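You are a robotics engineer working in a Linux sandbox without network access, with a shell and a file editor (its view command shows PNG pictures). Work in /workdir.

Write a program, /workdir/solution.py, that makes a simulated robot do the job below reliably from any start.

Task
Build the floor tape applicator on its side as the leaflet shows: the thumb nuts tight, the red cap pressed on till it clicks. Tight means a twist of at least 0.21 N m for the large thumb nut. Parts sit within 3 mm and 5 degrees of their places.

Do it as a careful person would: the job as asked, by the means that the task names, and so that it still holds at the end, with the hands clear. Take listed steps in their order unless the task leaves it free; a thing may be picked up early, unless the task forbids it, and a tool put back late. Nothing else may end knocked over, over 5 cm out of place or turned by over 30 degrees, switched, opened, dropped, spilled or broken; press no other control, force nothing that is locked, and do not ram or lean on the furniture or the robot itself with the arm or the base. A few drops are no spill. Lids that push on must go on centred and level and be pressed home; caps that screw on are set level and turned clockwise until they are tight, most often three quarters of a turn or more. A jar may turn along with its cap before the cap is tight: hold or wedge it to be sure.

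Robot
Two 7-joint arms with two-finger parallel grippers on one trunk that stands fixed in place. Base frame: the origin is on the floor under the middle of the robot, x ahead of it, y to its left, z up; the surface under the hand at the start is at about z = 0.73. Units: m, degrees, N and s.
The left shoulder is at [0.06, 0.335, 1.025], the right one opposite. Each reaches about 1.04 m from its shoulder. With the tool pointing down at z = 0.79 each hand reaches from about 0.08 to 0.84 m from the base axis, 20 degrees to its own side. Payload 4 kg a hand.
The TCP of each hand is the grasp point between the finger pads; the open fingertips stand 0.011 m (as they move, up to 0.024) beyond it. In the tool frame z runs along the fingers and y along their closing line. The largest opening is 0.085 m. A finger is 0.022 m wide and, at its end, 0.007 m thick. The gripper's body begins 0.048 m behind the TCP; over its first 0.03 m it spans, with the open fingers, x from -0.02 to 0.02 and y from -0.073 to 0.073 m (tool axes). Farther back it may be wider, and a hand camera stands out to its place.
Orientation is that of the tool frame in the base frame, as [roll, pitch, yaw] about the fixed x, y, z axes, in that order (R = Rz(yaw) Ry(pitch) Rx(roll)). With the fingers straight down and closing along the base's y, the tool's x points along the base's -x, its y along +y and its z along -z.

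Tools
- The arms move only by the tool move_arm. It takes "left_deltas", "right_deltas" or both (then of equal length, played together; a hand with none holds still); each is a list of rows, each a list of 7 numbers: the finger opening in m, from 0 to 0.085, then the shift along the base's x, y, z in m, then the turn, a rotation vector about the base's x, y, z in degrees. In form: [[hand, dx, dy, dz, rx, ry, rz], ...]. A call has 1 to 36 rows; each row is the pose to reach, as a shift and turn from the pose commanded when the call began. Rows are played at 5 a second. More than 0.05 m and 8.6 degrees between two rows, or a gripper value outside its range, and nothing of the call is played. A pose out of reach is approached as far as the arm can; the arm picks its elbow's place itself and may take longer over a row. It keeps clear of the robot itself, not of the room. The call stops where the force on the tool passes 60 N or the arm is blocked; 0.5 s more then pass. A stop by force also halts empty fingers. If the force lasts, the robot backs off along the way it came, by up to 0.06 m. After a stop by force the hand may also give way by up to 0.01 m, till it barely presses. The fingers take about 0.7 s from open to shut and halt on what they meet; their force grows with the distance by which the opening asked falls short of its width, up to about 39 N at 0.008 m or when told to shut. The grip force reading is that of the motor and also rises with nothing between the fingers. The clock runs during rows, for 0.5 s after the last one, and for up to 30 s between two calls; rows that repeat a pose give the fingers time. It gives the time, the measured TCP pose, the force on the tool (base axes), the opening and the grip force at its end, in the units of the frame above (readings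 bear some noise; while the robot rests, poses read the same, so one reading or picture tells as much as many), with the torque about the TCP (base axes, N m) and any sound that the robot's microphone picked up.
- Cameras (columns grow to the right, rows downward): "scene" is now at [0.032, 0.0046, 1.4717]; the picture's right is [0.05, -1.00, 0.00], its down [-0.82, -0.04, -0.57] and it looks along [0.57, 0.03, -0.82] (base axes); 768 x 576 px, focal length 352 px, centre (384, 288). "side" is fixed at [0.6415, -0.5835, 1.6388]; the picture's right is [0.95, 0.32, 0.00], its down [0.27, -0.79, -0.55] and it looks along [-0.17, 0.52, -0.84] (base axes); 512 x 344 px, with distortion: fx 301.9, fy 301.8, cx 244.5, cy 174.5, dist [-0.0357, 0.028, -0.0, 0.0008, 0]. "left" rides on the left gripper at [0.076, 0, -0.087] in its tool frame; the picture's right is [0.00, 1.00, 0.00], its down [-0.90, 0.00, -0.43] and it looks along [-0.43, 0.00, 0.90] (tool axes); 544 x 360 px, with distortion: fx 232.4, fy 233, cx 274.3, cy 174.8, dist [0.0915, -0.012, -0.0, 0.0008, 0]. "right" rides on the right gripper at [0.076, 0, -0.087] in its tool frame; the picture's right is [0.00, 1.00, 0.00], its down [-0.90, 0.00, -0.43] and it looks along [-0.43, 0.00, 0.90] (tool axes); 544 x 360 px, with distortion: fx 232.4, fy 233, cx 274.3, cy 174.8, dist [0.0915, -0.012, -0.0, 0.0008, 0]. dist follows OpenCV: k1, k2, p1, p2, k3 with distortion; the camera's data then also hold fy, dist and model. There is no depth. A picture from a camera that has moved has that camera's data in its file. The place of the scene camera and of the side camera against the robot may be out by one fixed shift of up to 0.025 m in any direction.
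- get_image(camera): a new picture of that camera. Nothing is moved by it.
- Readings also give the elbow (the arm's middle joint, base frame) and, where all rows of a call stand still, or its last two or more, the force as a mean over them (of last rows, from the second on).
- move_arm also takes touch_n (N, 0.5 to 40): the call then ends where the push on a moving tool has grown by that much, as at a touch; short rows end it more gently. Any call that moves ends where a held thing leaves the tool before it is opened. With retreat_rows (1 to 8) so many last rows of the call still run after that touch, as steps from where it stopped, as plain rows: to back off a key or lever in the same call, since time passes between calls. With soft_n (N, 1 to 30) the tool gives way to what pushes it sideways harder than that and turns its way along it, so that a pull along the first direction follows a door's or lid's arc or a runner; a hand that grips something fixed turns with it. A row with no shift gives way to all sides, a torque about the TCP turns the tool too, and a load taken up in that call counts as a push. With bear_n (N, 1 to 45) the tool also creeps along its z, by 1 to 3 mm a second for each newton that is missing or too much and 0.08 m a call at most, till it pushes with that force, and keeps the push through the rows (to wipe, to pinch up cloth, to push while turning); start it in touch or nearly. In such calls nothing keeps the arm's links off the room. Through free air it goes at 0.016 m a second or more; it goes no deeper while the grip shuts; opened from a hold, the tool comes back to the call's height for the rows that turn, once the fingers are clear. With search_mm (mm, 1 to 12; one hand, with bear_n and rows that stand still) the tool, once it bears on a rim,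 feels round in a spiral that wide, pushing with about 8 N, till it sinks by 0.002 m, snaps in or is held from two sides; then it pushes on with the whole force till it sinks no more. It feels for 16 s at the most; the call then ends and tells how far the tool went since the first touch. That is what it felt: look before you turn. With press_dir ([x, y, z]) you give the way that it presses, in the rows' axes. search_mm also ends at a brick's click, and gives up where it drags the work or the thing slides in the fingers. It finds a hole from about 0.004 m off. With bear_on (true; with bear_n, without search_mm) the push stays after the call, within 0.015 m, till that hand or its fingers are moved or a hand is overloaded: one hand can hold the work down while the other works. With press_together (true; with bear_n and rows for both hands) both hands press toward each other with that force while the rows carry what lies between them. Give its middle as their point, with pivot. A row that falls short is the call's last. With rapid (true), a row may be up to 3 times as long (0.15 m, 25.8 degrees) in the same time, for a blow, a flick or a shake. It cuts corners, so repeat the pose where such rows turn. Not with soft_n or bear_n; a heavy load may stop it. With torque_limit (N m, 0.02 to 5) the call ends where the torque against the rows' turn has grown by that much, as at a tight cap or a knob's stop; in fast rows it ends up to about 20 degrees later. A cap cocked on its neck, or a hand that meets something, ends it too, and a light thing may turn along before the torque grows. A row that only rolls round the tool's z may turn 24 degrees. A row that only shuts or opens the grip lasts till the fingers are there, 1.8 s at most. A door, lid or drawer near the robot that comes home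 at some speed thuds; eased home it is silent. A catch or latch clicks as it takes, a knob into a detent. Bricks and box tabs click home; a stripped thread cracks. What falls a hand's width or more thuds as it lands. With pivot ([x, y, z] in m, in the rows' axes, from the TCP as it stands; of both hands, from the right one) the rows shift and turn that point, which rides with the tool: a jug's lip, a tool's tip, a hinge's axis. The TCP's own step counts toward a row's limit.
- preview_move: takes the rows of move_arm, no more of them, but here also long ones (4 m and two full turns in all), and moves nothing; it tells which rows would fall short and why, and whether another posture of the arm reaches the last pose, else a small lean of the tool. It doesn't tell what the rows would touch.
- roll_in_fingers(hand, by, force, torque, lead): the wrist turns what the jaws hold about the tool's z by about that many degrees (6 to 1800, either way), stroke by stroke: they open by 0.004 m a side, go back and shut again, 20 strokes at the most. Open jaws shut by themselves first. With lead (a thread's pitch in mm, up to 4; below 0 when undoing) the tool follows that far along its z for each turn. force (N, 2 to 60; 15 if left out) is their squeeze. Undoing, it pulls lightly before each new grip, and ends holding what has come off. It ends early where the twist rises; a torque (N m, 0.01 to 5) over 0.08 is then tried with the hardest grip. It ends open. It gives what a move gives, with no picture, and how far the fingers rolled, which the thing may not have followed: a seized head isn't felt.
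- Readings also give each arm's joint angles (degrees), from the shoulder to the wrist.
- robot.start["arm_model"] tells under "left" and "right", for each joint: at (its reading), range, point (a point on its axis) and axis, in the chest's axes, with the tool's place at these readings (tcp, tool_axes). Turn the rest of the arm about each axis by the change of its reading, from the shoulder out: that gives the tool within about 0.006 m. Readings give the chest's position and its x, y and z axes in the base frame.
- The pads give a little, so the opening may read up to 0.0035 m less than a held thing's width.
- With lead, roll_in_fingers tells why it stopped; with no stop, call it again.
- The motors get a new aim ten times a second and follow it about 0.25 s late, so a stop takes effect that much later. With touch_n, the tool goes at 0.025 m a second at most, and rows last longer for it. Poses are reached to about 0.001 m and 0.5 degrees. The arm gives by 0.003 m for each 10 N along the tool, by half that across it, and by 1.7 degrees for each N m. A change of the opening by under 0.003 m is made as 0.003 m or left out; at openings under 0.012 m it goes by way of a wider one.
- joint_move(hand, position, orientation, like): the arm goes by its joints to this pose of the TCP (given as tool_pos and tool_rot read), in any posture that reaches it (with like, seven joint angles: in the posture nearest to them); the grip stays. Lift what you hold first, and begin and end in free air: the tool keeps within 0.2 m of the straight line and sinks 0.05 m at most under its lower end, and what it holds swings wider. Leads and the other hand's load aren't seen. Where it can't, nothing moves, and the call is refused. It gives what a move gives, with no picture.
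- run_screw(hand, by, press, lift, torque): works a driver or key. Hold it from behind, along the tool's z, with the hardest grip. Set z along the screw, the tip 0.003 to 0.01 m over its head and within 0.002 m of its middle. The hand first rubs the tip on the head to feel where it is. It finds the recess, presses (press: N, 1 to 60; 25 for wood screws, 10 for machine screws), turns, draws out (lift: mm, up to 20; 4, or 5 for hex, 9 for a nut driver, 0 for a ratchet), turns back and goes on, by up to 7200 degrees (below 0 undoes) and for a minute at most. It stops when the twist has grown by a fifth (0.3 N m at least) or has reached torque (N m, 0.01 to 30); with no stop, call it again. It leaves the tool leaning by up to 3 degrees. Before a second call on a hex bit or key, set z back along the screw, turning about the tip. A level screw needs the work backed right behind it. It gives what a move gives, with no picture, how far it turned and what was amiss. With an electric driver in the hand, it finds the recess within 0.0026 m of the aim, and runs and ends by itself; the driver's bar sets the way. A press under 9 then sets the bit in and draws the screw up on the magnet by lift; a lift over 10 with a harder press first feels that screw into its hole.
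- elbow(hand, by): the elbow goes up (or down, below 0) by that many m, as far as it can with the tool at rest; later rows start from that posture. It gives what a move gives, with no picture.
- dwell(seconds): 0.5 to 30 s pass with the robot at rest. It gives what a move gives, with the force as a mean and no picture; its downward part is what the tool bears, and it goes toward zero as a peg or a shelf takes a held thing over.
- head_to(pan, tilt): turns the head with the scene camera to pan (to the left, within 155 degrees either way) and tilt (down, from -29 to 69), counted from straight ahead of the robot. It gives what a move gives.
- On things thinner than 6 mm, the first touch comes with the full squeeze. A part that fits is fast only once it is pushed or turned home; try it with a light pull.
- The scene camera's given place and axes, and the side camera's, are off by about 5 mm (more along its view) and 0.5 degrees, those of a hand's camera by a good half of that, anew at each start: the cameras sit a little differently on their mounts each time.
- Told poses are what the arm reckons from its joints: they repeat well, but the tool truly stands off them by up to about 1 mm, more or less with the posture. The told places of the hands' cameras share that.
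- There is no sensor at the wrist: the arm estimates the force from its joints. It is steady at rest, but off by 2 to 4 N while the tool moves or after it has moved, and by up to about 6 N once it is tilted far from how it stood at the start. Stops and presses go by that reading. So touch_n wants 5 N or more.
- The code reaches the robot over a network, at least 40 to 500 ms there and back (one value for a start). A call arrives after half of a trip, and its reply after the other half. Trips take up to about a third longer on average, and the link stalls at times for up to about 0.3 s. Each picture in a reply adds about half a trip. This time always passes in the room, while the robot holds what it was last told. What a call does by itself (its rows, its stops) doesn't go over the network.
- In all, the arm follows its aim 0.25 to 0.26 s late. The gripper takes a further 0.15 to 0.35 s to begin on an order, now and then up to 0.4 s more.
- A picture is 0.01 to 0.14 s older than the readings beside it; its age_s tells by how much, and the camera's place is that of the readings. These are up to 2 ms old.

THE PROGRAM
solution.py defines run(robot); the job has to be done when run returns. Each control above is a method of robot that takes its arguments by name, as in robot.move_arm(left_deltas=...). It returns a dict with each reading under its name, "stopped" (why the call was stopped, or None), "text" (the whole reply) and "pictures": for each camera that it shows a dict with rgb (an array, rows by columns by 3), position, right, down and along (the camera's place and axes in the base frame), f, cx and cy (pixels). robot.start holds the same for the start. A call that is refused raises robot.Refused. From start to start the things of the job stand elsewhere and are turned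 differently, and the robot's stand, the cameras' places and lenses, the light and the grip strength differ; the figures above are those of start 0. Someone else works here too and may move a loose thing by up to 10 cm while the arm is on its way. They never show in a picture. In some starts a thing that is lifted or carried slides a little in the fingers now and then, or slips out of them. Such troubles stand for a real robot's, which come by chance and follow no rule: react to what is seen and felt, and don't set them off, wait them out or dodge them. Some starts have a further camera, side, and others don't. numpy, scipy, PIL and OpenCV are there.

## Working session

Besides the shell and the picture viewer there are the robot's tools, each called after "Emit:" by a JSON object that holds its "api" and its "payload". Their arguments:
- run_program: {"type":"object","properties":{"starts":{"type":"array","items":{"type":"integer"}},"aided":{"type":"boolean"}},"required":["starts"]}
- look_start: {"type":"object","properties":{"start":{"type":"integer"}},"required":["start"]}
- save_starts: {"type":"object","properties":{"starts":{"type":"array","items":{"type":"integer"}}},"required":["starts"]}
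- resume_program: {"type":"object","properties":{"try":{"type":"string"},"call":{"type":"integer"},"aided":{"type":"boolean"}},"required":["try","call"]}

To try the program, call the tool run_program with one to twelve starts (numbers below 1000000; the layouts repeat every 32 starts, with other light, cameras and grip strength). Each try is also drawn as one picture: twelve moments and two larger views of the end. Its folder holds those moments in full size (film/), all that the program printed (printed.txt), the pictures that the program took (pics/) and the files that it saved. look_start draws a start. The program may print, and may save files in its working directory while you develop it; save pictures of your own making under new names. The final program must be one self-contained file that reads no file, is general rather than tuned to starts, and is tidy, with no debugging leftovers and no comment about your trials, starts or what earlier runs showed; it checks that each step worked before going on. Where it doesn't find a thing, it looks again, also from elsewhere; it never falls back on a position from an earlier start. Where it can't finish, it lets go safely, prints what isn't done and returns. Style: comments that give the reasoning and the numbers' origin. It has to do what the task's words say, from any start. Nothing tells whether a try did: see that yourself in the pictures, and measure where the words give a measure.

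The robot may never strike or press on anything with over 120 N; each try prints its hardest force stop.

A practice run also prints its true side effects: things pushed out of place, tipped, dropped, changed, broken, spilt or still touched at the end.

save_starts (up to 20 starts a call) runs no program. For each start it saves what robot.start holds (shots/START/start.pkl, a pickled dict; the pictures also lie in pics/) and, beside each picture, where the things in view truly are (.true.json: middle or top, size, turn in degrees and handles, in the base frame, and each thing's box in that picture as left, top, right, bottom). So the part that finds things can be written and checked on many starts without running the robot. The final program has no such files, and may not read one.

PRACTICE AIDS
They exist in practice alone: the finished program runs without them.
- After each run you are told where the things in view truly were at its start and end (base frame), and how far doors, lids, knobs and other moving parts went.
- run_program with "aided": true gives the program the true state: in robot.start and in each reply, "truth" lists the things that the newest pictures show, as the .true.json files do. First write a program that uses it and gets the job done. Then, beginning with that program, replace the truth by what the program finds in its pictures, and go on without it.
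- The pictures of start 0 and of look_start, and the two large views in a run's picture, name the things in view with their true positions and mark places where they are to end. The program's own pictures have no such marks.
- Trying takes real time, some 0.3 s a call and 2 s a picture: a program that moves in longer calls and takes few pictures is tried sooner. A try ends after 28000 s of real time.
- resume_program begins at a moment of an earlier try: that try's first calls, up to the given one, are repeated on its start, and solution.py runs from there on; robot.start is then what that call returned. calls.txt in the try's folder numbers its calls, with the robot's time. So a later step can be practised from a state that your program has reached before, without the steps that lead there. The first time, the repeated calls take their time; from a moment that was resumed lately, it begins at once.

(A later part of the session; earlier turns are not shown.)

```bash
cd /workdir && sed -n 401,900p src/g_job.py
```

```text
                self.travel(arm, p, R)
                close = False
            elif close and length(p + (tip + 0.006) * UP - arm.p) < 0.004:
                arm.go(p + (tip + 0.003) * UP, R, step=0.002)
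                return goal, tip
            else:
                arm.go(p + (tip + 0.006) * UP, R, step=0.005)
                close = True
            goal = self.aim(step, goal)
        raise Trouble(f"the {step.shape.name} doesn't keep still over its stud")

    def put_on(self, step, goal):
        arm = self.arm
        for _ in range(5):
            goal, tip = self.bring_over(step, goal)
            # The stud's tapered end leads a part in from 1.5 mm beside it. A stop within 3 mm of the end is a miss.
            depth = min(0.007, tip - 0.002)
            short = self.lower(goal, tip - depth, 0.001, 7)
            on = short is None or depth - short > 0.003 or step.shape is TAPE
            if not on and depth - short < -0.0012:
                # It hangs lower in the fingers than the picture told, and the aim rests on that height.
                self.held = in_hand(self.part_in_hand().moved((depth - short) * UP), arm.p, arm.R)
            elif not on:
                off = arm.bear([(arm.p, arm.R)] * 3, 7, search_mm=3) - hand_for(goal, self.held)[0]
                on = tip - off[2] > 0.0035 and length(off[:2]) < 0.006  # further off, it has slid down beside the stud
                goal = goal.moved(at_height(self.part_in_hand().p - goal.p, 0) * on)
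            if on and self.slide_down(goal, tip):
                self.let_go()
                return
            arm.go(arm.p + (goal.p[2] + tip + 0.006 - self.part_in_hand().p[2]) * UP, step=0.005)
        raise Trouble(f"the {step.shape.name} doesn't go on its stud")

    def slide_down(self, goal, tip):
        """Takes the part down its stud, freeing it as long as that gains ground. Returns whether to let go of it."""
        home = self.lower_home(goal)
        if goal.shape is WASHER:
            # One that misses the stud turns between the pads under less force than can be felt. On the stud its hole
            # lets it tilt by 31 degrees at most, and if it binds there it slides down once it is let go.
            before, sunk = self.held, goal.p[2] + tip - self.part_in_hand().p[2]
            self.measure_held(self.arm.look())
            tilt, self.held = angle_between(self.held.axis, before.axis), before
            return sunk > 0.005 and tilt < 36
        height = np.inf
        while not home and self.arm.p[2] < height - 0.004:
            height = self.arm.p[2]
            self.jiggle(goal)
            goal = goal.moved(at_height(self.part_in_hand().p - goal.p, 0))
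            home = self.lower_home(goal)
        return home

    def jiggle(self, goal):
        """Circles by 1 mm under a light push. The handle also turns to and fro, for its second hole to find the pin."""
        arm, rows = self.arm, []
        for angle in range(0, 721, 40):
            about = spin(3.5 * np.sin(np.radians(angle / 2)) * (goal.shape is HANDLE))
            circle = (spin(angle)[:, 0] - EYE[0] * (angle % 720 == 0)) * MM
            rows.append((goal.p + about @ (arm.p - goal.p) + circle, about @ arm.R))
        arm.bear(rows, 8)

    def on_stud(self, step, views):
        """Looks for the step's part along its stud. Returns the best match in the base frame's axes, and its score."""
        bench = self.bench
        seat, rig = bench.base.carry(seat_of(step)), bench.rig()
        # The spacer's steel can't be told from the white wheel under it, so it counts only where it shows beside that.
        masks = [view.unexplained(rig, seat) if step.shape is SPACER else view.unexplained(bench.studs())
                 for view in views]
        shifts = np.arange(0, STUDS[step.stud][2] - step.seat, 2)[:, None] * MM * UP
        hung = seat.moved(shifts[likeness(views, masks, seat, shifts).argmax()])
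        play = 5 if step.shape is TAPE else 1 if step.shape in (WASHER, FRAME) else 0.5  # of its bore on the stud
        fits = []
        for guess, slack, doubt in ((seat, 0.5, 0), (seat, 3, 0.05), (hung, 4, 0.1)):
            body, edges = fit(views, guess, (play, play, slack, 0, 0, 2 * (step.shape is HANDLE)), others=rig)
            fits.append((in_hand(body, bench.base.p, bench.base.R), edges + likeness(views, masks, body)[0] - doubt))
        return max(fits, key=lambda result: result[1])

    def look_at_seat(self, step, leeway, expected=True):
        """The step's part on its stud (None if it isn't there), and whether it is down to so far over its seat.

        One picture that clearly shows it where it is expected will do. All else is judged from more sides together.
        """
        arm, bench, seat, views = self.arm, self.bench, seat_of(step), []
        beside = 0.0035 if step.shape is TAPE else 0.0025  # the hub's tapered end will centre the roll
        for yaw in (None, 120, 240):
            centre = bench.base.point(seat.p)
            aside = 0.05 * (step.shape is SPACER) * spin(yaw or 0)[:, 0]  # to see its top against the tyre or the mat
            views.append(arm.look() if yaw is None else self.look_from(arm, 0.19 * UP - aside, yaw, centre=centre))
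            bench.track(views, [bench.base.carry(seat)])
            body, score = self.on_stud(step, views)
            sure = score > FOUND if len(views) == 3 else expected and score > FOUND + 0.2
            if sure and length((body.p - seat.p)[:2]) < beside and body.p[2] - seat.p[2] < leeway:
                return body, True
        return body if score > FOUND else None, False

    def check_seat(self, step, expected):
        """Counts the part as mounted if it is down on its seat; a nut or the cap need only be on the stud's end."""
        body, seated = self.look_at_seat(step, 0.003 + 1.4 * FREE_TRAVEL.get(step.shape, 0), expected)
        if body is None:
            raise Trouble(f"the {step.shape.name} isn't on its stud")
        self.lost_at = None
        if not seated:
            self.bench.loose.append(self.bench.base.carry(body))
            raise Trouble(f"the {step.shape.name} isn't down on its seat")
        self.bench.mounted.append(body if step.shape in FREE_TRAVEL else seat_of(step))

    # Making fast ------------------------------------------------------------------------------------------------------

    def over_stud(self, step, height):
        return self.bench.base.point(np.array([*STUDS[step.stud][:2], height]) * MM)

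    def twist_taken(self, zero):
        """Turns the nut on in small steps and never back, as the hand springs back after a stop by torque.

        Returns the twist that the nut took, or 0 if it still runs free. Single readings scatter by up to 0.1 N m, and
        each step adds 0.045 N m. A weak grip rides over the ribs of a tight nut, one in 9 steps: the twist then rises
        and falls, and the nut keeps the highest.
        """
        arm, twists = self.arm, []
        for _ in range(27):
            pose = arm.p, spin(-3) @ arm.R
            arm.send([pose] * 3, pressing=True)
            arm.assume(*pose)  # the next step counts from what it was told, not from where the twist has let it get
            twists.append(arm.read("wrist_torque")[2] - zero)
            if len(twists) >= 4 and np.mean(twists[-4:]) > SURELY_TIGHT:
                return np.mean(twists[-4:])
            if len(twists) >= 9 and np.mean(twists) < 0.09:  # a free nut shows up to 0.07
                return 0.0
        return np.mean(sorted(twists)[-9:])

    def tighten(self, step):
        """Turns the nut clockwise in strokes of 260 degrees, the most that the last joint allows, till it is tight."""
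        bench, arm, width = self.bench, self.handiest_arm(self.over_stud(step, 160)), 0.029
        # The fingertips stay 3 mm over the nut's seat, so that the pads hold it over all of its way down.
        height = step.seat + 3 + fingertip(width) / MM
        start = arm.middle_yaw(self.over_stud(step, height)) + 130
        self.travel(arm, self.over_stud(step, height), tool_axes(start), width + 0.012)
        idle, taken = [], [0.0]  # the twist as read with open fingers, which is its bias, and as taken by the nut
        to_go = FREE_TRAVEL[NUT] / LEAD * 360
        for _ in range(16):
            idle.append(arm.read("wrist_torque")[2])
            # A grip beside the nut's axis drags the rig, so the rig is measured before each stroke.
            bench.track([arm.look()])
            p = self.over_stud(step, height)
            if length((p - arm.p)[:2]) > 0.005:
                self.travel(arm, p, tool_axes(start))
                continue
            if arm.go(p, step=0.004, touch_n=10):
                raise Trouble("a finger met something beside the nut")
            idle.append(arm.read("wrist_torque")[2])
            if not width - 0.005 < arm.grip(0.0) < width + 0.003:
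                raise Trouble(f"the nut on {step.stud} isn't between the fingers")
            done = False
            while arm.yaw > start - 245 and not done:
                yaws = np.arange(arm.yaw, start - 261, -10)
                if arm.send([(p - (start - yaw) / 360 * LEAD * UP, tool_axes(yaw)) for yaw in yaws], torque_limit=0.24):
                    if arm.yaw < start - 200:
                        break  # too near the joint's stop to go on in steps
                    twist = self.twist_taken(np.mean(idle))
                    if twist > SURELY_TIGHT or start - arm.yaw > to_go:  # less counts only at the thread's end
                        taken.append(twist)
                    done = max(taken) > TIGHT or np.count_nonzero(taken) == 3  # by then the grip has given its all
            arm.grip(width + 0.012)
            if done:
                if max(taken) < TIGHT:
                    print(f"The nut on {step.stud} may not be tight: the fingers slip on it at {max(taken):.2f} N m.")
                return
            to_go -= start - arm.yaw
            idle.append(arm.read("wrist_torque")[2])
            arm.send([(p, tool_axes(yaw)) for yaw in np.linspace(arm.yaw, start, 16)])
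        raise Trouble(f"the nut on {step.stud} doesn't get tight")

    def press_cap(self, step):
        """Presses on the cap with shut fingers, ever harder till it clicks. A push fit takes up to 45 N."""
        arm = self.handiest_arm(self.over_stud(step, 160))
        top = step.seat + CAP_HEIGHT + fingertip(0) / MM
        self.travel(arm, self.over_stud(step, top + 20), tool_axes(arm.middle_yaw(self.over_stud(step, top)) + 60), 0.0)
        clicks = arm.clicks
        for force in (28, 45, 45):
            self.bench.track([arm.look()])
            arm.go(self.over_stud(step, top + 12))
            arm.go(self.over_stud(step, top - 1), step=0.002, touch_n=6)
            arm.bear([(arm.p, arm.R)] * 10, force)
            if arm.clicks > clicks:
                return
            arm.go(self.over_stud(step, top + 20))
        if not any(arm.clicks for arm in self.arms):
            print("No click was heard from the cap, though it took the full push.")

    def make_fast(self, step):
        (self.tighten if step.shape is NUT else self.press_cap)(step)
        self.rise()
        self.arm.grip(0.05)
        self.bench.mounted.pop()
        body, home = self.look_at_seat(step, 0.0025)
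        self.bench.mounted.append(body or seat_of(step))
        if not home:
            raise Trouble(f"the {step.shape.name} on {step.stud} isn't home")

    # The whole --------------------------------------------------------------------------------------------------------

    def recover(self):
        """Gets the hand empty and up in free air. What it holds is put on bare mat, or else where it came from."""
        arm = self.arm
        if self.holding():
            self.rise()
            goals = self.planner.spare_places(self.arms, self.held.shape) or [(0, self.taken_from)]
            cost, goal = self.planner.placing(arm, self.held, self.width, goals)
            if np.isfinite(cost):
                self.set_down(goal)
            else:
                self.lay_down(min((goal.middle for _, goal in goals), key=lambda p: length(p - arm.shoulder)))
        elif self.held is not None:
            self.lost_at, self.held = self.part_in_hand().middle, None
        if arm.opening == 0:
            arm.grip(min(float(arm.read("finger_gap")) + 0.01, FULL_OPEN))
        self.rise()

    def lay_down(self, spot):
        """Lowers the held part as it hangs, and leaves it to be found again."""
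        arm = self.arm
        self.travel(arm, arm.p + at_height(spot - self.part_in_hand().middle, 0), arm.R)
        lowest = self.part_in_hand().surface()[:, 2].min()
        self.feel_down(arm.p - (lowest - self.bench.floor(spot) + 0.005) * UP, arm.R)
        self.let_go()

    def do(self, number, step):
        """Does one step, going on from whatever state a mishap leaves."""
        bench, refused, checked = self.bench, [], False
        bench.doubted, self.sweeps = [], 6
        for _ in range(14):
            try:
                self.recover()
                if self.lost_at is not None:
                    if not checked and length((self.lost_at - bench.base.carry(seat_of(step)).middle)[:2]) < 0.03:
                        checked = True
                        self.check_seat(step, expected=False)  # it may have fallen onto its stud
                    else:
                        near, self.lost_at = self.lost_at, None
                        self.look_round(near)
                if len(bench.mounted) <= number:
                    checked = False
                    self.put_on(step, self.fetch(step, refused))
                    self.rise()
                    checked = True
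                    self.check_seat(step, expected=True)
                if step.shape in FREE_TRAVEL:
                    self.make_fast(step)
                return
            except Trouble as trouble:
                print(f"{step.shape.name} on {step.stud}: {trouble}")
        raise Lost(f"the {step.shape.name} couldn't be put on {step.stud}")

    def prepare(self):
        """Finds the rig and the parts. The rig may be moved while the cameras are calibrated on it."""
        for arm in self.arms:
            arm.unfold()
        for _ in range(3):
            try:
                self.park()
                self.find_rig()
                self.survey()
                return
            except Trouble as trouble:
                print(f"Looking round: {trouble}")
        raise Lost("the table couldn't be surveyed")

    def run(self):
        done = 0
        try:
            self.prepare()
            for step in STEPS:
                self.do(done, step)
                done += 1
        except Exception as trouble:  # whatever it is, the hands must not be left in the work
            print(f"Stopped: {trouble}. Not done: " + ", ".join(f"{s.shape.name} on {s.stud}" for s in STEPS[done:]))
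        else:
            print("The applicator is built.")
        for action in (self.recover, self.park) if self.bench else ():
            try:
                action()
            except Trouble as trouble:
                print(f"While withdrawing: {trouble}")


def run(robot):
    Job(robot).run()
```

Emit:
{"api": "run_program", "payload": {"starts": [27,28,29,30,31,33]}}

```text
start 27: the program ran to its end; ended at 1358 s after 757 calls; force stops 0; side effects: none; picture: runs/036_start27/film.png
truly, at the start (base frame, m): applicator wheel middle [0.717, 0.048, 0.748], turned -83.0 degrees; applicator wheel middle [0.744, 0.234, 0.748], turned 50.0 degrees; axle spacer middle [0.665, -0.093, 0.761], turned -20.0 degrees; pressure roller middle [0.525, -0.247, 0.777], turned 139.0 degrees; guide roller middle [0.432, -0.316, 0.777], turned -54.0 degrees; spool disc middle [0.628, -0.33, 0.75], turned -90.0 degrees; blue court tape roll middle [0.489, -0.409, 0.765], turned 175.0 degrees; spool hub middle [0.628, -0.455, 0.765], turned -90.0 degrees; applicator handle middle [0.623, 0.264, 0.777], turned -90.0 degrees; side frame middle [0.496, 0.245, 0.752], turned -90.0 degrees; steel washer middle [0.718, -0.095, 0.749], turned -90.0 degrees; steel washer middle [0.718, -0.15, 0.749], turned -90.0 degrees; steel washer middle [0.718, -0.205, 0.749], turned -90.0 degrees; large thumb nut middle [0.725, -0.043, 0.747], turned -151.0 degrees; large thumb nut middle [0.718, -0.338, 0.747], turned -90.0 degrees; large thumb nut middle [0.718, -0.401, 0.747], turned -90.0 degrees
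truly, at the end (base frame, m): applicator wheel middle [0.492, 0.002, 0.76], turned -166.0 degrees; applicator wheel middle [0.492, 0.002, 0.818], turned 47.0 degrees; axle spacer middle [0.492, 0.002, 0.789], turned -55.0 degrees; pressure roller middle [0.483, -0.177, 0.789], turned 122.0 degrees; guide roller middle [0.487, -0.103, 0.789], turned -115.0 degrees; spool disc middle [0.584, -0.095, 0.762], turned -62.0 degrees; blue court tape roll middle [0.584, -0.095, 0.781], turned -153.0 degrees; spool hub middle [0.584, -0.095, 0.801], turned 40.0 degrees; applicator handle middle [0.645, 0.057, 0.789], turned 42.0 degrees; side frame middle [0.538, -0.084, 0.83], turned -92.0 degrees; steel washer middle [0.593, 0.009, 0.835], turned 163.0 degrees; steel washer middle [0.483, -0.177, 0.835], turned -33.0 degrees; steel washer middle [0.493, 0.002, 0.835], turned 148.0 degrees; large thumb nut middle [0.592, 0.009, 0.843], turned 67.0 degrees; large thumb nut middle [0.492, 0.002, 0.844], turned 148.0 degrees; large thumb nut middle [0.483, -0.178, 0.844], turned -78.0 degrees
wheel on A: the left arm was stopped: stopped in row 8 (left hand): the held thing left the tool; the commanded pose is now the measured one
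wheel on A: the wheel isn't on its stud
The applicator is built.

start 28: the program ran to its end; ended at 1365 s after 757 calls; force stops 0; side effects: none; picture: runs/036_start28/film.png
truly, at the start (base frame, m): applicator wheel middle [0.679, 0.325, 0.748], turned -177.0 degrees; applicator wheel middle [0.689, 0.238, 0.748], turned -130.0 degrees; axle spacer middle [0.668, -0.025, 0.761], turned 117.0 degrees; pressure roller middle [0.473, -0.285, 0.777], turned -90.0 degrees; guide roller middle [0.402, -0.297, 0.777], turned 176.0 degrees; spool disc middle [0.566, -0.305, 0.75], turned -12.0 degrees; blue court tape roll middle [0.425, -0.386, 0.765], turned 3.0 degrees; spool hub middle [0.578, -0.455, 0.765], turned -90.0 degrees; applicator handle middle [0.573, 0.264, 0.777], turned -90.0 degrees; side frame middle [0.446, 0.245, 0.752], turned -90.0 degrees; steel washer middle [0.668, -0.095, 0.749], turned -90.0 degrees; steel washer middle [0.668, -0.15, 0.749], turned -90.0 degrees; steel washer middle [0.668, -0.205, 0.749], turned -90.0 degrees; large thumb nut middle [0.605, -0.091, 0.747], turned 1.0 degrees; large thumb nut middle [0.678, -0.349, 0.747], turned 57.0 degrees; large thumb nut middle [0.668, -0.401, 0.747], turned -90.0 degrees
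truly, at the end (base frame, m): applicator wheel middle [0.446, 0.008, 0.76], turned 100.0 degrees; applicator wheel middle [0.446, 0.008, 0.818], turned -119.0 degrees; axle spacer middle [0.446, 0.008, 0.789], turned -59.0 degrees; pressure roller middle [0.43, -0.171, 0.789], turned -108.0 degrees; guide roller middle [0.437, -0.096, 0.789], turned -86.0 degrees; spool disc middle [0.534, -0.093, 0.762], turned 75.0 degrees; blue court tape roll middle [0.534, -0.093, 0.781], turned 28.0 degrees; spool hub middle [0.534, -0.093, 0.801], turned 37.0 degrees; applicator handle middle [0.6, 0.057, 0.789], turned 41.0 degrees; side frame middle [0.488, -0.081, 0.83], turned -94.0 degrees; steel washer middle [0.546, 0.011, 0.835], turned 167.0 degrees; steel washer middle [0.43, -0.172, 0.835], turned -41.0 degrees; steel washer middle [0.446, 0.008, 0.835], turned 149.0 degrees; large thumb nut middle [0.446, 0.008, 0.844], turned -33.0 degrees; large thumb nut middle [0.546, 0.011, 0.843], turned -58.0 degrees; large thumb nut middle [0.429, -0.172, 0.844], turned -94.0 degrees
guide roller on G: the right arm was stopped: stopped in row 9 (right hand): the held thing left the tool; the commanded pose is now the measured one
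guide roller on G: the guide roller doesn't stay where it was seen
The applicator is built.

start 29: the program ran to its end; ended at 1266 s after 643 calls; force stops 0; side effects: none; picture: runs/036_start29/film.png
truly, at the start (base frame, m): applicator wheel middle [0.688, 0.427, 0.748], turned -3.0 degrees; applicator wheel middle [0.668, 0.326, 0.748], turned 101.0 degrees; axle spacer middle [0.662, 0.176, 0.761], turned 91.0 degrees; pressure roller middle [0.479, -0.157, 0.777], turned 85.0 degrees; guide roller middle [0.409, -0.155, 0.777], turned -155.0 degrees; spool disc middle [0.578, -0.23, 0.75], turned -90.0 degrees; blue court tape roll middle [0.412, -0.307, 0.765], turned -71.0 degrees; spool hub middle [0.578, -0.355, 0.765], turned -90.0 degrees; applicator handle middle [0.573, 0.363, 0.777], turned -90.0 degrees; side frame middle [0.446, 0.345, 0.752], turned -90.0 degrees; steel washer middle [0.668, 0.005, 0.749], turned -90.0 degrees; steel washer middle [0.668, -0.05, 0.749], turned -90.0 degrees; steel washer middle [0.668, -0.105, 0.749], turned -90.0 degrees; large thumb nut middle [0.668, -0.175, 0.747], turned -90.0 degrees; large thumb nut middle [0.704, -0.227, 0.744], turned -75.0 degrees; large thumb nut middle [0.668, -0.301, 0.747], turned -90.0 degrees
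truly, at the end (base frame, m): applicator wheel middle [0.435, 0.096, 0.818], turned 15.0 degrees; applicator wheel middle [0.435, 0.096, 0.76], turned 122.0 degrees; axle spacer middle [0.436, 0.096, 0.789], turned 145.0 degrees; pressure roller middle [0.441, -0.083, 0.789], turned 73.0 degrees; guide roller middle [0.439, -0.009, 0.789], turned 133.0 degrees; spool disc middle [0.535, 0.007, 0.762], turned 26.0 degrees; blue court tape roll middle [0.535, 0.007, 0.781], turned 97.0 degrees; spool hub middle [0.535, 0.006, 0.801], turned -57.0 degrees; applicator handle middle [0.582, 0.164, 0.789], turned 48.0 degrees; side frame middle [0.488, 0.014, 0.83], turned -87.0 degrees; steel washer middle [0.535, 0.111, 0.835], turned -110.0 degrees; steel washer middle [0.441, -0.084, 0.835], turned -34.0 degrees; steel washer middle [0.436, 0.096, 0.835], turned 153.0 degrees; large thumb nut middle [0.441, -0.084, 0.844], turned -103.0 degrees; large thumb nut middle [0.534, 0.111, 0.843], turned -87.0 degrees; large thumb nut middle [0.435, 0.096, 0.844], turned 161.0 degrees
tape roll on S: the right arm was stopped: stopped in row 5 (right hand): the held thing left the tool; the commanded pose is now the measured one
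The applicator is built.

start 30: the program ran to its end; ended at 1214 s after 595 calls; force stops 0; side effects: none; picture: runs/036_start30/film.png
truly, at the start (base frame, m): applicator wheel middle [0.706, 0.15, 0.748], turned 109.0 degrees; applicator wheel middle [0.703, 0.23, 0.748], turned -90.0 degrees; axle spacer middle [0.77, 0.17, 0.751], turned 71.0 degrees; pressure roller middle [0.522, -0.321, 0.777], turned 116.0 degrees; guide roller middle [0.434, -0.341, 0.777], turned 83.0 degrees; spool disc middle [0.623, -0.3, 0.75], turned -103.0 degrees; blue court tape roll middle [0.43, -0.453, 0.765], turned -71.0 degrees; spool hub middle [0.611, -0.419, 0.765], turned -1.0 degrees; applicator handle middle [0.623, 0.264, 0.777], turned -90.0 degrees; side frame middle [0.496, 0.245, 0.752], turned -90.0 degrees; steel washer middle [0.718, -0.095, 0.749], turned -90.0 degrees; steel washer middle [0.718, -0.15, 0.749], turned -90.0 degrees; steel washer middle [0.718, -0.205, 0.749], turned -90.0 degrees; large thumb nut middle [0.659, -0.098, 0.747], turned -38.0 degrees; large thumb nut middle [0.718, -0.338, 0.747], turned -90.0 degrees; large thumb nut middle [0.718, -0.401, 0.747], turned -90.0 degrees
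truly, at the end (base frame, m): applicator wheel middle [0.491, 0.003, 0.76], turned 109.0 degrees; applicator wheel middle [0.49, 0.002, 0.818], turned -91.0 degrees; axle spacer middle [0.491, 0.003, 0.789], turned 35.0 degrees; pressure roller middle [0.482, -0.178, 0.789], turned 101.0 degrees; guide roller middle [0.485, -0.102, 0.789], turned 21.0 degrees; spool disc middle [0.583, -0.095, 0.762], turned -77.0 degrees; blue court tape roll middle [0.584, -0.094, 0.781], turned -41.0 degrees; spool hub middle [0.583, -0.095, 0.801], turned 30.0 degrees; applicator handle middle [0.642, 0.059, 0.789], turned 44.0 degrees; side frame middle [0.537, -0.084, 0.83], turned -91.0 degrees; steel washer middle [0.482, -0.178, 0.835], turned -27.0 degrees; steel washer middle [0.491, 0.002, 0.835], turned 149.0 degrees; steel washer middle [0.488, 0.044, 0.741], turned 145.0 degrees; large thumb nut middle [0.659, -0.098, 0.747], turned -38.0 degrees; large thumb nut middle [0.718, -0.338, 0.747], turned -90.0 degrees; large thumb nut middle [0.718, -0.401, 0.747], turned -90.0 degrees
washer on A: the right arm was stopped: stopped in row 10 (right hand): the held thing left the tool; the commanded pose is now the measured one
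washer on A: the washer isn't on its stud
washer on A: the washer isn't where it was
washer on A: the washer isn't on its stud
washer on A: the washer isn't where it was
washer on A: the washer isn't on its stud
washer on A: the left arm was stopped: stopped in row 4 (left hand): the held thing left the tool; the commanded pose is now the measured one
washer on A: the washer isn't on its stud
washer on A: there was no room to grip the washer
washer on H: there was no room to grip the washer
Stopped: no washer is to be found. Not done: washer on H, red cap on S, thumb nut on A, thumb nut on P, thumb nut on H

start 31: the program ran to its end; ended at 1419 s after 682 calls; force stops 0; side effects: none; picture: runs/036_start31/film.png
truly, at the start (base frame, m): applicator wheel middle [0.653, 0.32, 0.748], turned -90.0 degrees; applicator wheel middle [0.714, 0.195, 0.745], turned 48.0 degrees; axle spacer middle [0.717, 0.324, 0.751], turned 115.0 degrees; pressure roller middle [0.48, -0.239, 0.777], turned -174.0 degrees; guide roller middle [0.399, -0.258, 0.777], turned 57.0 degrees; spool disc middle [0.578, -0.33, 0.75], turned -90.0 degrees; blue court tape roll middle [0.445, -0.404, 0.765], turned 85.0 degrees; spool hub middle [0.578, -0.455, 0.765], turned -90.0 degrees; applicator handle middle [0.573, 0.264, 0.777], turned -90.0 degrees; side frame middle [0.446, 0.245, 0.752], turned -90.0 degrees; steel washer middle [0.668, -0.095, 0.749], turned -90.0 degrees; steel washer middle [0.668, -0.15, 0.749], turned -90.0 degrees; steel washer middle [0.668, -0.205, 0.749], turned -90.0 degrees; large thumb nut middle [0.654, -0.251, 0.747], turned -171.0 degrees; large thumb nut middle [0.687, -0.315, 0.747], turned -167.0 degrees; large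 thumb nut middle [0.693, -0.4, 0.747], turned -36.0 degrees
truly, at the end (base frame, m): applicator wheel middle [0.426, 0.004, 0.76], turned -88.0 degrees; applicator wheel middle [0.426, 0.004, 0.818], turned -12.0 degrees; axle spacer middle [0.426, 0.004, 0.789], turned 59.0 degrees; pressure roller middle [0.428, -0.176, 0.789], turned 173.0 degrees; guide roller middle [0.427, -0.101, 0.789], turned -20.0 degrees; spool disc middle [0.524, -0.088, 0.762], turned -59.0 degrees; blue court tape roll middle [0.525, -0.088, 0.781], turned 118.0 degrees; spool hub middle [0.524, -0.088, 0.801], turned -60.0 degrees; applicator handle middle [0.576, 0.068, 0.789], turned 45.0 degrees; side frame middle [0.477, -0.079, 0.83], turned -88.0 degrees; steel washer middle [0.526, 0.017, 0.835], turned 172.0 degrees; steel washer middle [0.428, -0.176, 0.835], turned -35.0 degrees; steel washer middle [0.426, 0.004, 0.835], turned 152.0 degrees; large thumb nut middle [0.426, 0.004, 0.844], turned 60.0 degrees; large thumb nut middle [0.427, -0.176, 0.844], turned -165.0 degrees; large thumb nut middle [0.526, 0.017, 0.843], turned 173.0 degrees
spacer on A: the spacer isn't where it was
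The applicator is built.

start 33: the program ran to its end; ended at 1615 s after 964 calls; force stops 0; side effects: none; picture: runs/036_start33/film.png
truly, at the start (base frame, m): applicator wheel middle [0.685, 0.322, 0.748], turned 119.0 degrees; applicator wheel middle [0.653, 0.23, 0.748], turned -90.0 degrees; axle spacer middle [0.63, -0.031, 0.761], turned -165.0 degrees; pressure roller middle [0.452, -0.315, 0.777], turned -90.0 degrees; guide roller middle [0.382, -0.141, 0.777], turned -174.0 degrees; spool disc middle [0.578, -0.33, 0.75], turned -90.0 degrees; blue court tape roll middle [0.429, -0.49, 0.765], turned -19.0 degrees; spool hub middle [0.578, -0.455, 0.765], turned -90.0 degrees; applicator handle middle [0.573, 0.264, 0.777], turned -90.0 degrees; side frame middle [0.446, 0.245, 0.752], turned -90.0 degrees; steel washer middle [0.668, -0.095, 0.749], turned -90.0 degrees; steel washer middle [0.668, -0.15, 0.749], turned -90.0 degrees; steel washer middle [0.668, -0.205, 0.749], turned -90.0 degrees; large thumb nut middle [0.608, -0.075, 0.747], turned 143.0 degrees; large thumb nut middle [0.672, -0.307, 0.747], turned 91.0 degrees; large thumb nut middle [0.694, -0.381, 0.747], turned -178.0 degrees
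truly, at the end (base frame, m): applicator wheel middle [0.433, -0.003, 0.818], turned 135.0 degrees; applicator wheel middle [0.433, -0.003, 0.76], turned -134.0 degrees; axle spacer middle [0.433, -0.003, 0.789], turned 40.0 degrees; pressure roller middle [0.434, -0.184, 0.789], turned -104.0 degrees; guide roller middle [0.433, -0.108, 0.789], turned -169.0 degrees; spool disc middle [0.53, -0.096, 0.762], turned 135.0 degrees; blue court tape roll middle [0.53, -0.094, 0.781], turned 24.0 degrees; spool hub middle [0.53, -0.095, 0.801], turned 51.0 degrees; applicator handle middle [0.582, 0.061, 0.789], turned 46.0 degrees; side frame middle [0.483, -0.087, 0.83], turned -89.0 degrees; steel washer middle [0.533, 0.009, 0.835], turned 166.0 degrees; steel washer middle [0.434, -0.184, 0.835], turned -35.0 degrees; steel washer middle [0.433, -0.004, 0.835], turned 152.0 degrees; large thumb nut middle [0.433, -0.003, 0.844], turned 104.0 degrees; large thumb nut middle [0.434, -0.183, 0.844], turned -152.0 degrees; large thumb nut middle [0.532, 0.01, 0.843], turned -17.0 degrees
spool disc on S: the spool disc isn't where it was
thumb nut on P: the right arm fell short by 38 mm and 6 degrees
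The applicator is built.
```

View /workdir/runs/036_start30/film.png

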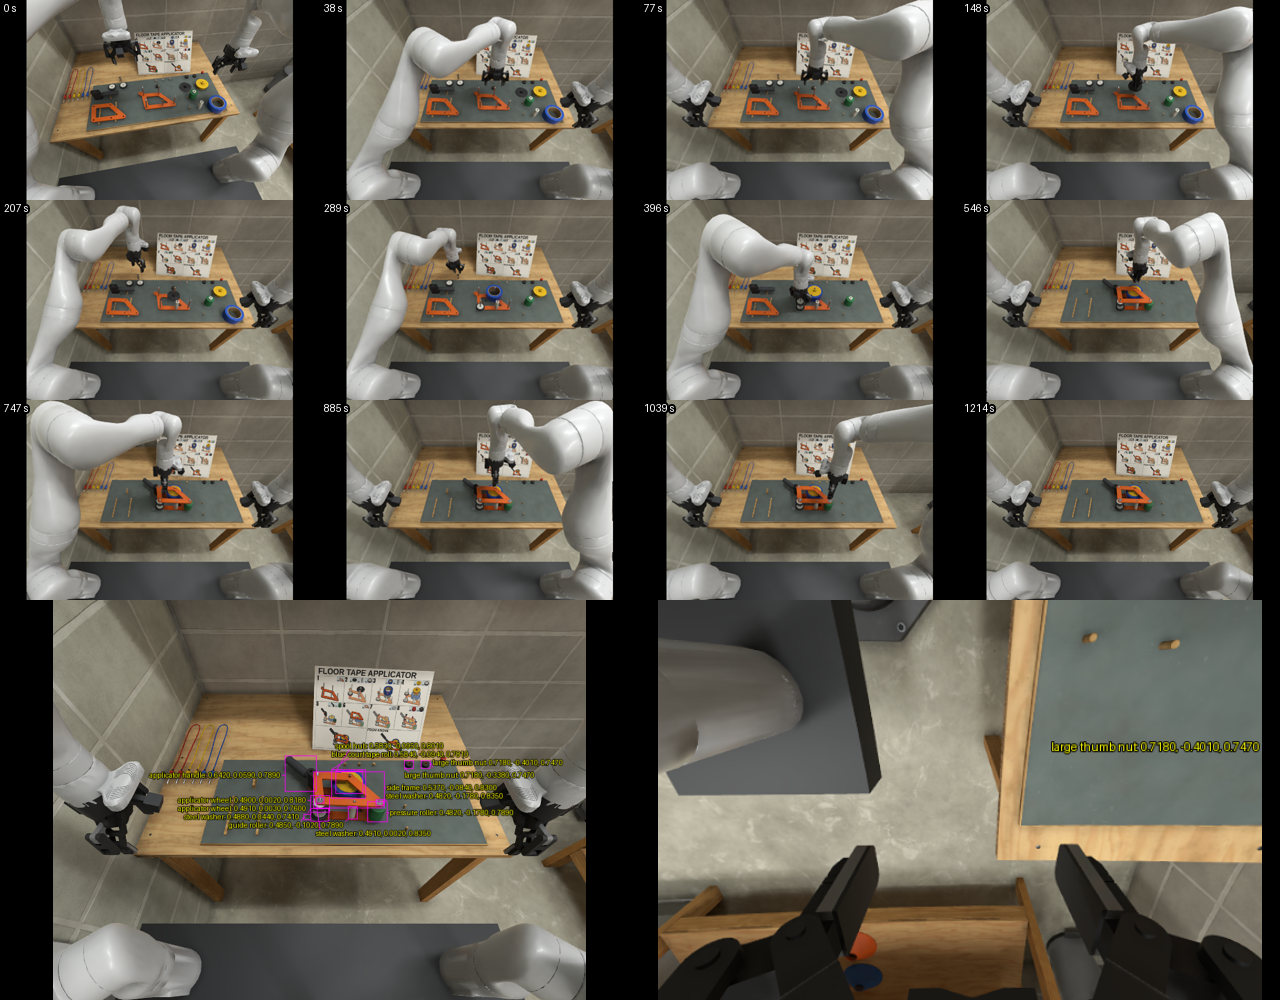

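```bash
cd /workdir && ls runs/036_start30 && ls runs/036_start30/pics | wc -l && sed -n 300,600p runs/036_start30/calls.txt | cut -c1-170; cat dev.py | head -120; cat mkres.py; cat rl.py
```

```text
calls.txt
film
film.png
pics
printed.txt
solution.py
394
300 602.4 s move_arm
301 605.7 s move_arm
302 609.1 s move_arm
303 612.6 s move_arm
304 612.9 s get_image
305 614.9 s move_arm
306 616.0 s move_arm
307 616.4 s get_image
308 617.8 s move_arm
309 618.1 s get_image
310 621.6 s move_arm
311 624.7 s move_arm
312 625.0 s get_image
313 628.2 s move_arm
314 630.8 s move_arm
315 631.1 s get_image
316 635.6 s move_arm
317 639.5 s move_arm
318 639.8 s get_image
319 643.4 s move_arm
320 646.6 s move_arm
321 646.9 s get_image
322 649.7 s move_arm
323 652.2 s move_arm
324 652.5 s get_image
325 657.9 s move_arm
326 658.2 s get_image
327 660.4 s move_arm
328 661.4 s move_arm
329 661.8 s get_image
330 663.0 s move_arm
331 663.4 s get_image
332 666.9 s move_arm
333 669.9 s move_arm
334 670.2 s get_image
335 673.4 s move_arm
336 676.0 s move_arm
337 676.3 s get_image
338 680.8 s move_arm
339 684.6 s move_arm
340 685.0 s get_image
341 687.8 s move_arm
342 690.3 s move_arm
343 690.6 s get_image
344 693.5 s move_arm
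345 695.9 s move_arm
346 696.2 s get_image
347 701.8 s move_arm
348 702.2 s get_image
349 705.0 s move_arm
350 706.0 s move_arm
351 706.4 s get_image
352 707.8 s move_arm
353 709.0 s move_arm
354 711.5 s move_arm
355 714.3 s move_arm
356 715.6 s move_arm
357 716.8 s move_arm
358 718.6 s move_arm
359 720.4 s move_arm
360 721.5 s move_arm
361 721.9 s get_image
362 725.9 s move_arm
363 729.4 s move_arm
364 729.7 s get_image
365 732.9 s move_arm
366 735.5 s move_arm
367 735.9 s get_image
368 740.4 s move_arm
369 744.3 s move_arm
370 744.6 s get_image
371 747.4 s move_arm
372 749.9 s move_arm
373 750.2 s get_image
374 753.0 s move_arm
375 755.5 s move_arm
376 755.8 s get_image
377 765.4 s move_arm
378 768.2 s move_arm
379 771.1 s move_arm
380 771.4 s get_image
381 774.2 s move_arm
382 776.7 s move_arm
383 777.0 s get_image
384 779.9 s move_arm
385 782.3 s move_arm
386 784.0 s elbow
387 784.4 s get_image
388 795.4 s move_arm
389 798.7 s move_arm
390 802.4 s move_arm
391 802.7 s get_image
392 805.8 s move_arm
393 807.8 s move_arm
394 808.2 s get_image
395 809.5 s move_arm
396 811.0 s move_arm
397 812.6 s move_arm
398 814.4 s move_arm
399 816.5 s move_arm
400 819.1 s move_arm
401 821.8 s move_arm
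402 823.7 s elbow
403 824.0 s get_image
404 826.4 s move_arm
405 826.7 s get_image
406 828.4 s move_arm
407 831.5 s move_arm
408 832.5 s move_arm
409 834.4 s move_arm
410 834.8 s get_image
411 836.7 s move_arm
412 838.3 s move_arm
413 838.7 s get_image
414 842.0 s move_arm
415 842.3 s get_image
416 844.7 s move_arm
417 846.8 s move_arm
418 847.1 s get_image
419 848.5 s move_arm
420 849.9 s move_arm
421 851.5 s move_arm
422 853.2 s move_arm
423 855.5 s move_arm
424 859.1 s move_arm
425 859.5 s get_image
426 861.8 s move_arm
427 862.2 s get_image
428 864.0 s move_arm
429 867.0 s move_arm
430 869.1 s move_arm
431 869.4 s get_image
432 871.4 s move_arm
433 873.0 s move_arm
434 873.4 s get_image
435 876.7 s move_arm
436 877.0 s get_image
437 880.9 s move_arm
438 881.2 s get_image
439 885.0 s move_arm
440 885.4 s get_image
441 888.5 s move_arm
442 888.9 s get_image
443 891.1 s move_arm
444 891.4 s get_image
445 895.3 s move_arm
446 895.6 s get_image
447 899.4 s move_arm
448 899.8 s get_image
449 902.0 s move_arm
450 902.3 s get_image
451 914.6 s move_arm
452 915.0 s get_image
453 917.8 s move_arm
454 920.2 s move_arm
455 920.5 s get_image
456 923.4 s move_arm
457 925.8 s move_arm
458 926.1 s get_image
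459 936.4 s move_arm
460 939.5 s move_arm
461 943.2 s move_arm
462 943.6 s get_image
463 947.4 s move_arm
464 947.8 s get_image
465 951.6 s move_arm
466 951.9 s get_image
467 955.1 s move_arm
468 955.4 s get_image
469 957.7 s move_arm
470 958.0 s get_image
471 961.8 s move_arm
472 962.2 s get_image
473 966.0 s move_arm
474 966.4 s get_image
475 968.6 s move_arm
476 968.9 s get_image
477 974.5 s move_arm
478 974.9 s get_image
479 978.7 s move_arm
480 979.0 s get_image
481 982.8 s move_arm
482 983.2 s get_image
483 986.8 s move_arm
484 987.1 s get_image
485 989.3 s move_arm
486 989.7 s get_image
487 993.5 s move_arm
488 993.9 s get_image
489 997.7 s move_arm
490 998.0 s get_image
491 1000.2 s move_arm
492 1000.6 s get_image
493 1007.4 s move_arm
494 1010.7 s move_arm
495 1011.0 s get_image
496 1014.9 s move_arm
497 1015.3 s get_image
498 1018.1 s move_arm
499 1020.5 s move_arm
500 1020.9 s get_image
501 1023.7 s move_arm
502 1026.2 s move_arm
503 1026.5 s get_image
504 1030.0 s move_arm
505 1030.3 s get_image
506 1033.7 s move_arm
507 1034.1 s get_image
508 1036.9 s move_arm
509 1039.3 s move_arm
510 1039.7 s get_image
511 1044.7 s move_arm
512 1048.4 s move_arm
513 1048.7 s get_image
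514 1052.5 s move_arm
515 1052.9 s get_image
516 1056.7 s move_arm
517 1057.0 s get_image
518 1060.5 s move_arm
519 1060.9 s get_image
520 1063.1 s move_arm
521 1063.4 s get_image
522 1067.3 s move_arm
523 1067.6 s get_image
524 1071.5 s move_arm
525 1071.8 s get_image
526 1074.1 s move_arm
527 1074.4 s get_image
528 1079.2 s move_arm
529 1079.5 s get_image
530 1083.3 s move_arm
531 1083.7 s get_image
532 1087.5 s move_arm
533 1087.9 s get_image
534 1091.0 s move_arm
535 1091.3 s get_image
536 1093.6 s move_arm
537 1093.9 s get_image
538 1097.8 s move_arm
539 1098.1 s get_image
540 1102.0 s move_arm
541 1102.3 s get_image
542 1104.5 s move_arm
543 1104.9 s get_image
544 1109.8 s move_arm
545 1113.0 s move_arm
546 1113.3 s get_image
547 1117.2 s move_arm
548 1117.6 s get_image
549 1121.4 s move_arm
550 1121.7 s get_image
551 1124.8 s move_arm
552 1125.1 s get_image
553 1127.3 s move_arm
554 1127.7 s get_image
555 1131.5 s move_arm
556 1131.8 s get_image
557 1135.7 s move_arm
558 1136.0 s get_image
559 1138.2 s move_arm
560 1138.7 s get_image
561 1145.7 s move_arm
562 1146.1 s get_image
563 1149.2 s move_arm
564 1149.6 s get_image
565 1152.4 s move_arm
566 1154.8 s move_arm
567 1155.2 s get_image
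568 1158.0 s move_arm
569 1160.5 s move_arm
570 1160.8 s get_image
571 1164.0 s move_arm
572 1164.3 s get_image
573 1167.7 s move_arm
574 1168.2 s get_image
575 1171.1 s move_arm
576 1173.5 s move_arm
577 1173.9 s get_image
578 1178.8 s move_arm
579 1179.1 s get_image
580 1182.6 s move_arm
581 1182.9 s get_image
582 1185.7 s move_arm
583 1188.2 s move_arm
584 1188.5 s get_image
585 1191.3 s move_arm
586 1193.8 s move_arm
587 1194.1 s get_image
588 1197.7 s move_arm
589 1198.1 s get_image
590 1201.5 s move_arm
591 1201.8 s get_image
592 1204.7 s move_arm
593 1207.1 s move_arm
594 1207.5 s get_image
595 1214.1 s move_arm

# ---- dev hooks ----
import pickle, time as _t
np.set_printoptions(precision=1, suppress=True, linewidth=200)
_LOG = open('log.txt', 'w'); _SHOTS = []; _N = [0]
def dlog(*a): print(*a, file=_LOG, flush=True)
class _Robot:
    def __init__(s, r): s.r = r; s.start = r.start; s.Refused = r.Refused
    def __getattr__(s, name):
        def f(**k):
            r = getattr(s.r, name)(**k); _N[0] += 1
            if name == 'get_image':
                s.pic = r
                if k['camera'] == 'scene': _SHOTS.append(dict(n=_N[0], cam='scene', pic=r['pictures']['scene'], truth=r.get('truth')))
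                return r
            h = k.get('hand') or ('left' if 'left_deltas' in k else 'right')
            g = {a: b for a, b in k.items() if not a.endswith('deltas') and a not in ('hand', 'like', 'orientation', 'position')}
            extra = [l for l in r['text'].split('\n') if not l.startswith(('left', 'right', 'time', 'chest', 'head', 'stopped', 'hardest', 'stops so'))]
            dlog(f"[{_N[0]}] t{r['time']} {h[0]} {name[:4]}", np.array(r[h + '_tool_pos']) * 1e3, np.round(r[h + '_tool_rot']).astype(int), 'F', np.array(r[h + '_wrist_force']), 'Tz', r[h + '_wrist_torque'][2], 'g', round(r[h + '_finger_gap'] * 1e3, 1), r[h + '_grip_force'], 'J', np.round(r[h + '_joint angles']).astype(int)[[2, 6]], 'Ey', round(r[h + '_elbow'][1], 2), g or '', (r['stopped'] or '')[:70], extra or '')
            return r
        return f
_look = Arm.look
def _dlook(self):
    v = _look(self); r = self.robot.pic
    _SHOTS.append(dict(n=_N[0], cam=self.name, pic=r['pictures'][self.name], truth=r.get('truth'), hand=(self.p, self.R, float(self.read('finger_gap'))), mount=self.camera.mount.copy()))
    v.n = _N[0]; dlog(f'[{_N[0]}] look {self.name}')
    return v
Arm.look = _dlook
def _desc(b): return 'None' if b is None else f"{b.shape.name} {np.round(b.middle*1e3,1)} ax{np.round(b.axis,2).tolist()}"
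def _truth(name, p):
    T=[t for t in (_SHOTS and _SHOTS[-1]['truth'] or []) if name.split()[-1] in t['name']]
    if not T: return ''
    t=min(T,key=lambda t:length(np.array(t['centre'])-p)); return f"err {np.round((p-t['centre'])*1e3,1)} T{t['tilt']} y{t['yaw']}"
def _wrap(cls, name, after):
    f=getattr(cls,name)
    def g(self,*a,**k):
        t0=_t.process_time(); r=f(self,*a,**k); dlog('   #',name,after(self,a,r),f'({_t.process_time()-t0:.1f}s)'); return r
    setattr(cls,name,g)
def _note(**k): _SHOTS[-1].setdefault('notes',[]).append(k)
def _pack(b): return (b.shape.name,b.p,b.R)
_wrap(Bench,'add_found',lambda s,a,r:(a[0].name,r and (_note(held=_pack(s.loose[-1])),_desc(s.loose[-1]),_truth(a[0].name,s.loose[-1].middle))[1:] or _truth(a[0].name,np.zeros(3))))
def _tr(s,a,r):
    _note(track=[_pack(b) for b in s.rig()],others=[_pack(b) for b in (a[1] if len(a)>1 else [])])
    return f"{np.round(s.base.p*1e3,1)} {heading(s.base.R[:,0]):.2f} q{r:.2f} "+_truth('chassis',s.base.point([0.0737,0.0593,0.056]))
_wrap(Bench,'track',_tr)
def _mh(s,a,r):
    b=s.part_in_hand(); _note(held=_pack(b))
    T=[t for t in (_SHOTS[-1]['truth'] or []) if b.shape.name.split()[-1] in t['name']]
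    tv=T and np.round((min((np.array(t['centre']) for t in T),key=lambda c:length(c-b.middle))-s.arm.p)@s.arm.R*1e3-s._m0*1e3,0)
    return f"slid{tv} q{r:.2f} {np.round(s.held.p*1e3,1)} ax{np.round(s.held.axis,3).tolist()} "+_truth(b.shape.name,b.middle)
_wrap(Job,'measure_held',_mh)
_wrap(Job,'choose',lambda s,a,r:f"{_desc(r[0].part)} {r[0].arm.name} pitch {r[0].pitch} d{r[0].grip.depth} p{r[0].grip.play} cost {r[0].cost:.2f} direct {r[1]} "+_truth(r[0].part.shape.name,r[0].part.middle))
_wrap(Job,'take',lambda s,a,r:setattr(s,'_m0',s.held.middle) or f"held {np.round(s.held.p*1e3,1)} ax{np.round(s.held.axis,3).tolist()}")
_wrap(Job,'look_at_seat',lambda s,a,r:r[0] and (_note(held=_pack(s.bench.base.carry(r[0]))),r[1],np.round((r[0].p-seat_of(a[0]).p)*1e3,1),_truth(r[0].shape.name,s.bench.base.carry(r[0]).middle))[1:])
_wrap(Job,'on_stud',lambda s,a,r:round(r[1],2))
_wrap(Job,'twist_taken',lambda s,a,r:f'z{a[0]:.2f} ={r:.2f}')
_wrap(Job,'calibrate',lambda s,a,r:(np.round(s.bench.base.p*1e3,1),np.round(a[0].camera.mount*[1e3,1e3,1e3,57.3,57.3,57.3],1)))
_wrap(Planner,'pushing',lambda s,a,r:r and (round(r.cost,1),r.drags,np.round(r.start*1e3),np.round((r.end-r.start)*1e3),np.round(r.R[2],2)))
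_do=Job.do
def _ddo(self,n,step):
    dlog(f'=== {n} {step.shape.name} {step.stud} call {_N[0]} t{self.arm.reply["time"]}')
    _STATE[_N[0]]=dict(n=n,base=_pack(self.bench.base),mounted=[_pack(b) for b in self.bench.mounted],loose=[_pack(b) for b in self.bench.loose],mat_z=self.bench.mat_z,arm=self.arm.name,
        cams=[(a.camera.mount,a.camera.mat,a.p,a.R,a.yaw,a.opening,a.parked) for a in self.arms],geo=(self.bench.mat,self.bench.table,self.bench.bare if not _STATE else None),leaf=[(b.shape.solids[0].b[1],b.p,b.R) for b in self.bench.leaflet])
    _do(self,n,step)
    if n==globals().get('STOP_AFTER'): raise Lost('dev stop')
Job.do=_ddo; _STATE={}
_print=print
def print(*a,**k):
    _print(*a,**k)
    if 'file' not in k:
        dlog('!!!',*a)
        import sys, traceback
        e=sys.exc_info()[1]
        if e is not None and not isinstance(e,(Trouble,Lost)): dlog(traceback.format_exc())
_run = run
def run(robot):
    try: _run(_Robot(robot))
    finally:
        for i in range(0,len(_SHOTS),40): pickle.dump(_SHOTS[i:i+40], open(f'shots{i//40:02d}.pkl', 'wb'))
        pickle.dump(_STATE, open('state.pkl', 'wb'))
# usage: mkres.py RUN STEP [STOP_AFTER]  -> res.py ; prints the call to resume from
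import sys,pickle,base64,zlib
run,n=sys.argv[1],int(sys.argv[2])
S=pickle.load(open(f'runs/{run}/state.pkl','rb'))
call,st=[(c,s) for c,s in S.items() if s['n']==n][0]
bare=[s['geo'][2] for s in S.values() if s['geo'][2] is not None][0]
st['geo']=(*st['geo'][:2],bare); call-=1
import os
if os.environ.get('MID'):   # MID="call x,y of the picked part's old place  x,y where it was lost"
    c,old,at=os.environ['MID'].split(); call=int(c); import numpy as np
    st['loose'].pop(int(np.argmin([np.linalg.norm(t[1][:2]*1e3-eval(old)) for t in st['loose']]))); st['lost']=np.array([*eval(at),800])/1e3
b=base64.b64encode(zlib.compress(pickle.dumps(st))).decode()
open('res.py','w').write(f'''
import base64,zlib
_ST=pickle.loads(zlib.decompress(base64.b64decode("{b}"))); _N[0]={call}
{"STOP_AFTER="+sys.argv[3] if len(sys.argv)>3 else ""}
_SH={{s.name:s for s in (BASE,*RESTS)}}
def _un(t): return Body(_SH[t[0]],t[1],t[2])
def _restore(self):
    st=_ST; b=self.bench=Bench(_un(st['base'])); self.planner=Planner(b); b.mat_z=st['mat_z']
    b.mounted=[_un(t) for t in st['mounted']]; b.loose=[_un(t) for t in st['loose']]; b.mat,b.table,b.bare=st['geo']
    b.leaflet=[Body(Shape("leaflet", solid('white', 1, 0, LEAFLET_HEIGHT, (0, -h*1e3), (0, h*1e3)), step=10),p,R) for h,p,R in st['leaf']]
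    for a,c in zip(self.arms,st['cams']): a.camera.mount,a.camera.mat,a.p,a.R,a.yaw,a.opening,a.parked=c
    self.arm=self.arms[st['arm']!='left']
    if 'lost' in st:
        for a in self.arms:
            a.assume(*a.measured()); a.yaw=a.unwound(a.p,a.R); g=float(a.read('finger_gap')); a.opening=0.0 if g<0.003 else min(g,FULL_OPEN); a.parked=length(a.p-a.rest_pose()[0])<0.02
        self.arm=min(self.arms,key=lambda a:a.parked); self.lost_at=st['lost']
Job.prepare=_restore
_d2=Job.do
Job.do=lambda s,n,step:_d2(s,n,step) if n>=_ST['n'] else None
''')
print('resume from call',call)
from lib import *
def restore(run,n):
    S=pickle.load(open(f'runs/{run}/state.pkl','rb')); st=[s for s in S.values() if s['n']==n][0]
    SH={s.name:s for s in (BASE,*RESTS)}; un=lambda t: Body(SH[t[0]],t[1],t[2])
    b=Bench(un(st['base'])); b.mat_z=st['mat_z']; b.mounted=[un(t) for t in st['mounted']]; b.loose=[un(t) for t in st['loose']]
    b.mat,b.table=st['geo'][:2]; b.bare=[s['geo'][2] for s in S.values() if s['geo'][2] is not None][0]
    if b.bare[1].dtype!=bool:
        b.bare=(b.bare[0],b.bare[1]>0); L=b.loose; b.loose=[un(t) for t in list(S.values())[0]['loose']]; b.add_bare_places(); b.loose=L
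    b.leaflet=[Body(Shape("leaflet", solid("white", 1, 0, LEAFLET_HEIGHT, (0, -h*1e3), (0, h*1e3)), step=10),p,R) for h,p,R in st['leaf']]
    cams={}
    for h,c in zip(('left','right'),st['cams']): cams[h]=Camera(); cams[h].mount,cams[h].mat=c[:2]
    D={d['n']:d for d in shots(run)}
    return b,(lambda k:(mkview(D[k],cams[D[k]['cam']]))),D
def tb(d,name): return [tbody(t) for t in d['truth'] if name in t['name']]
```

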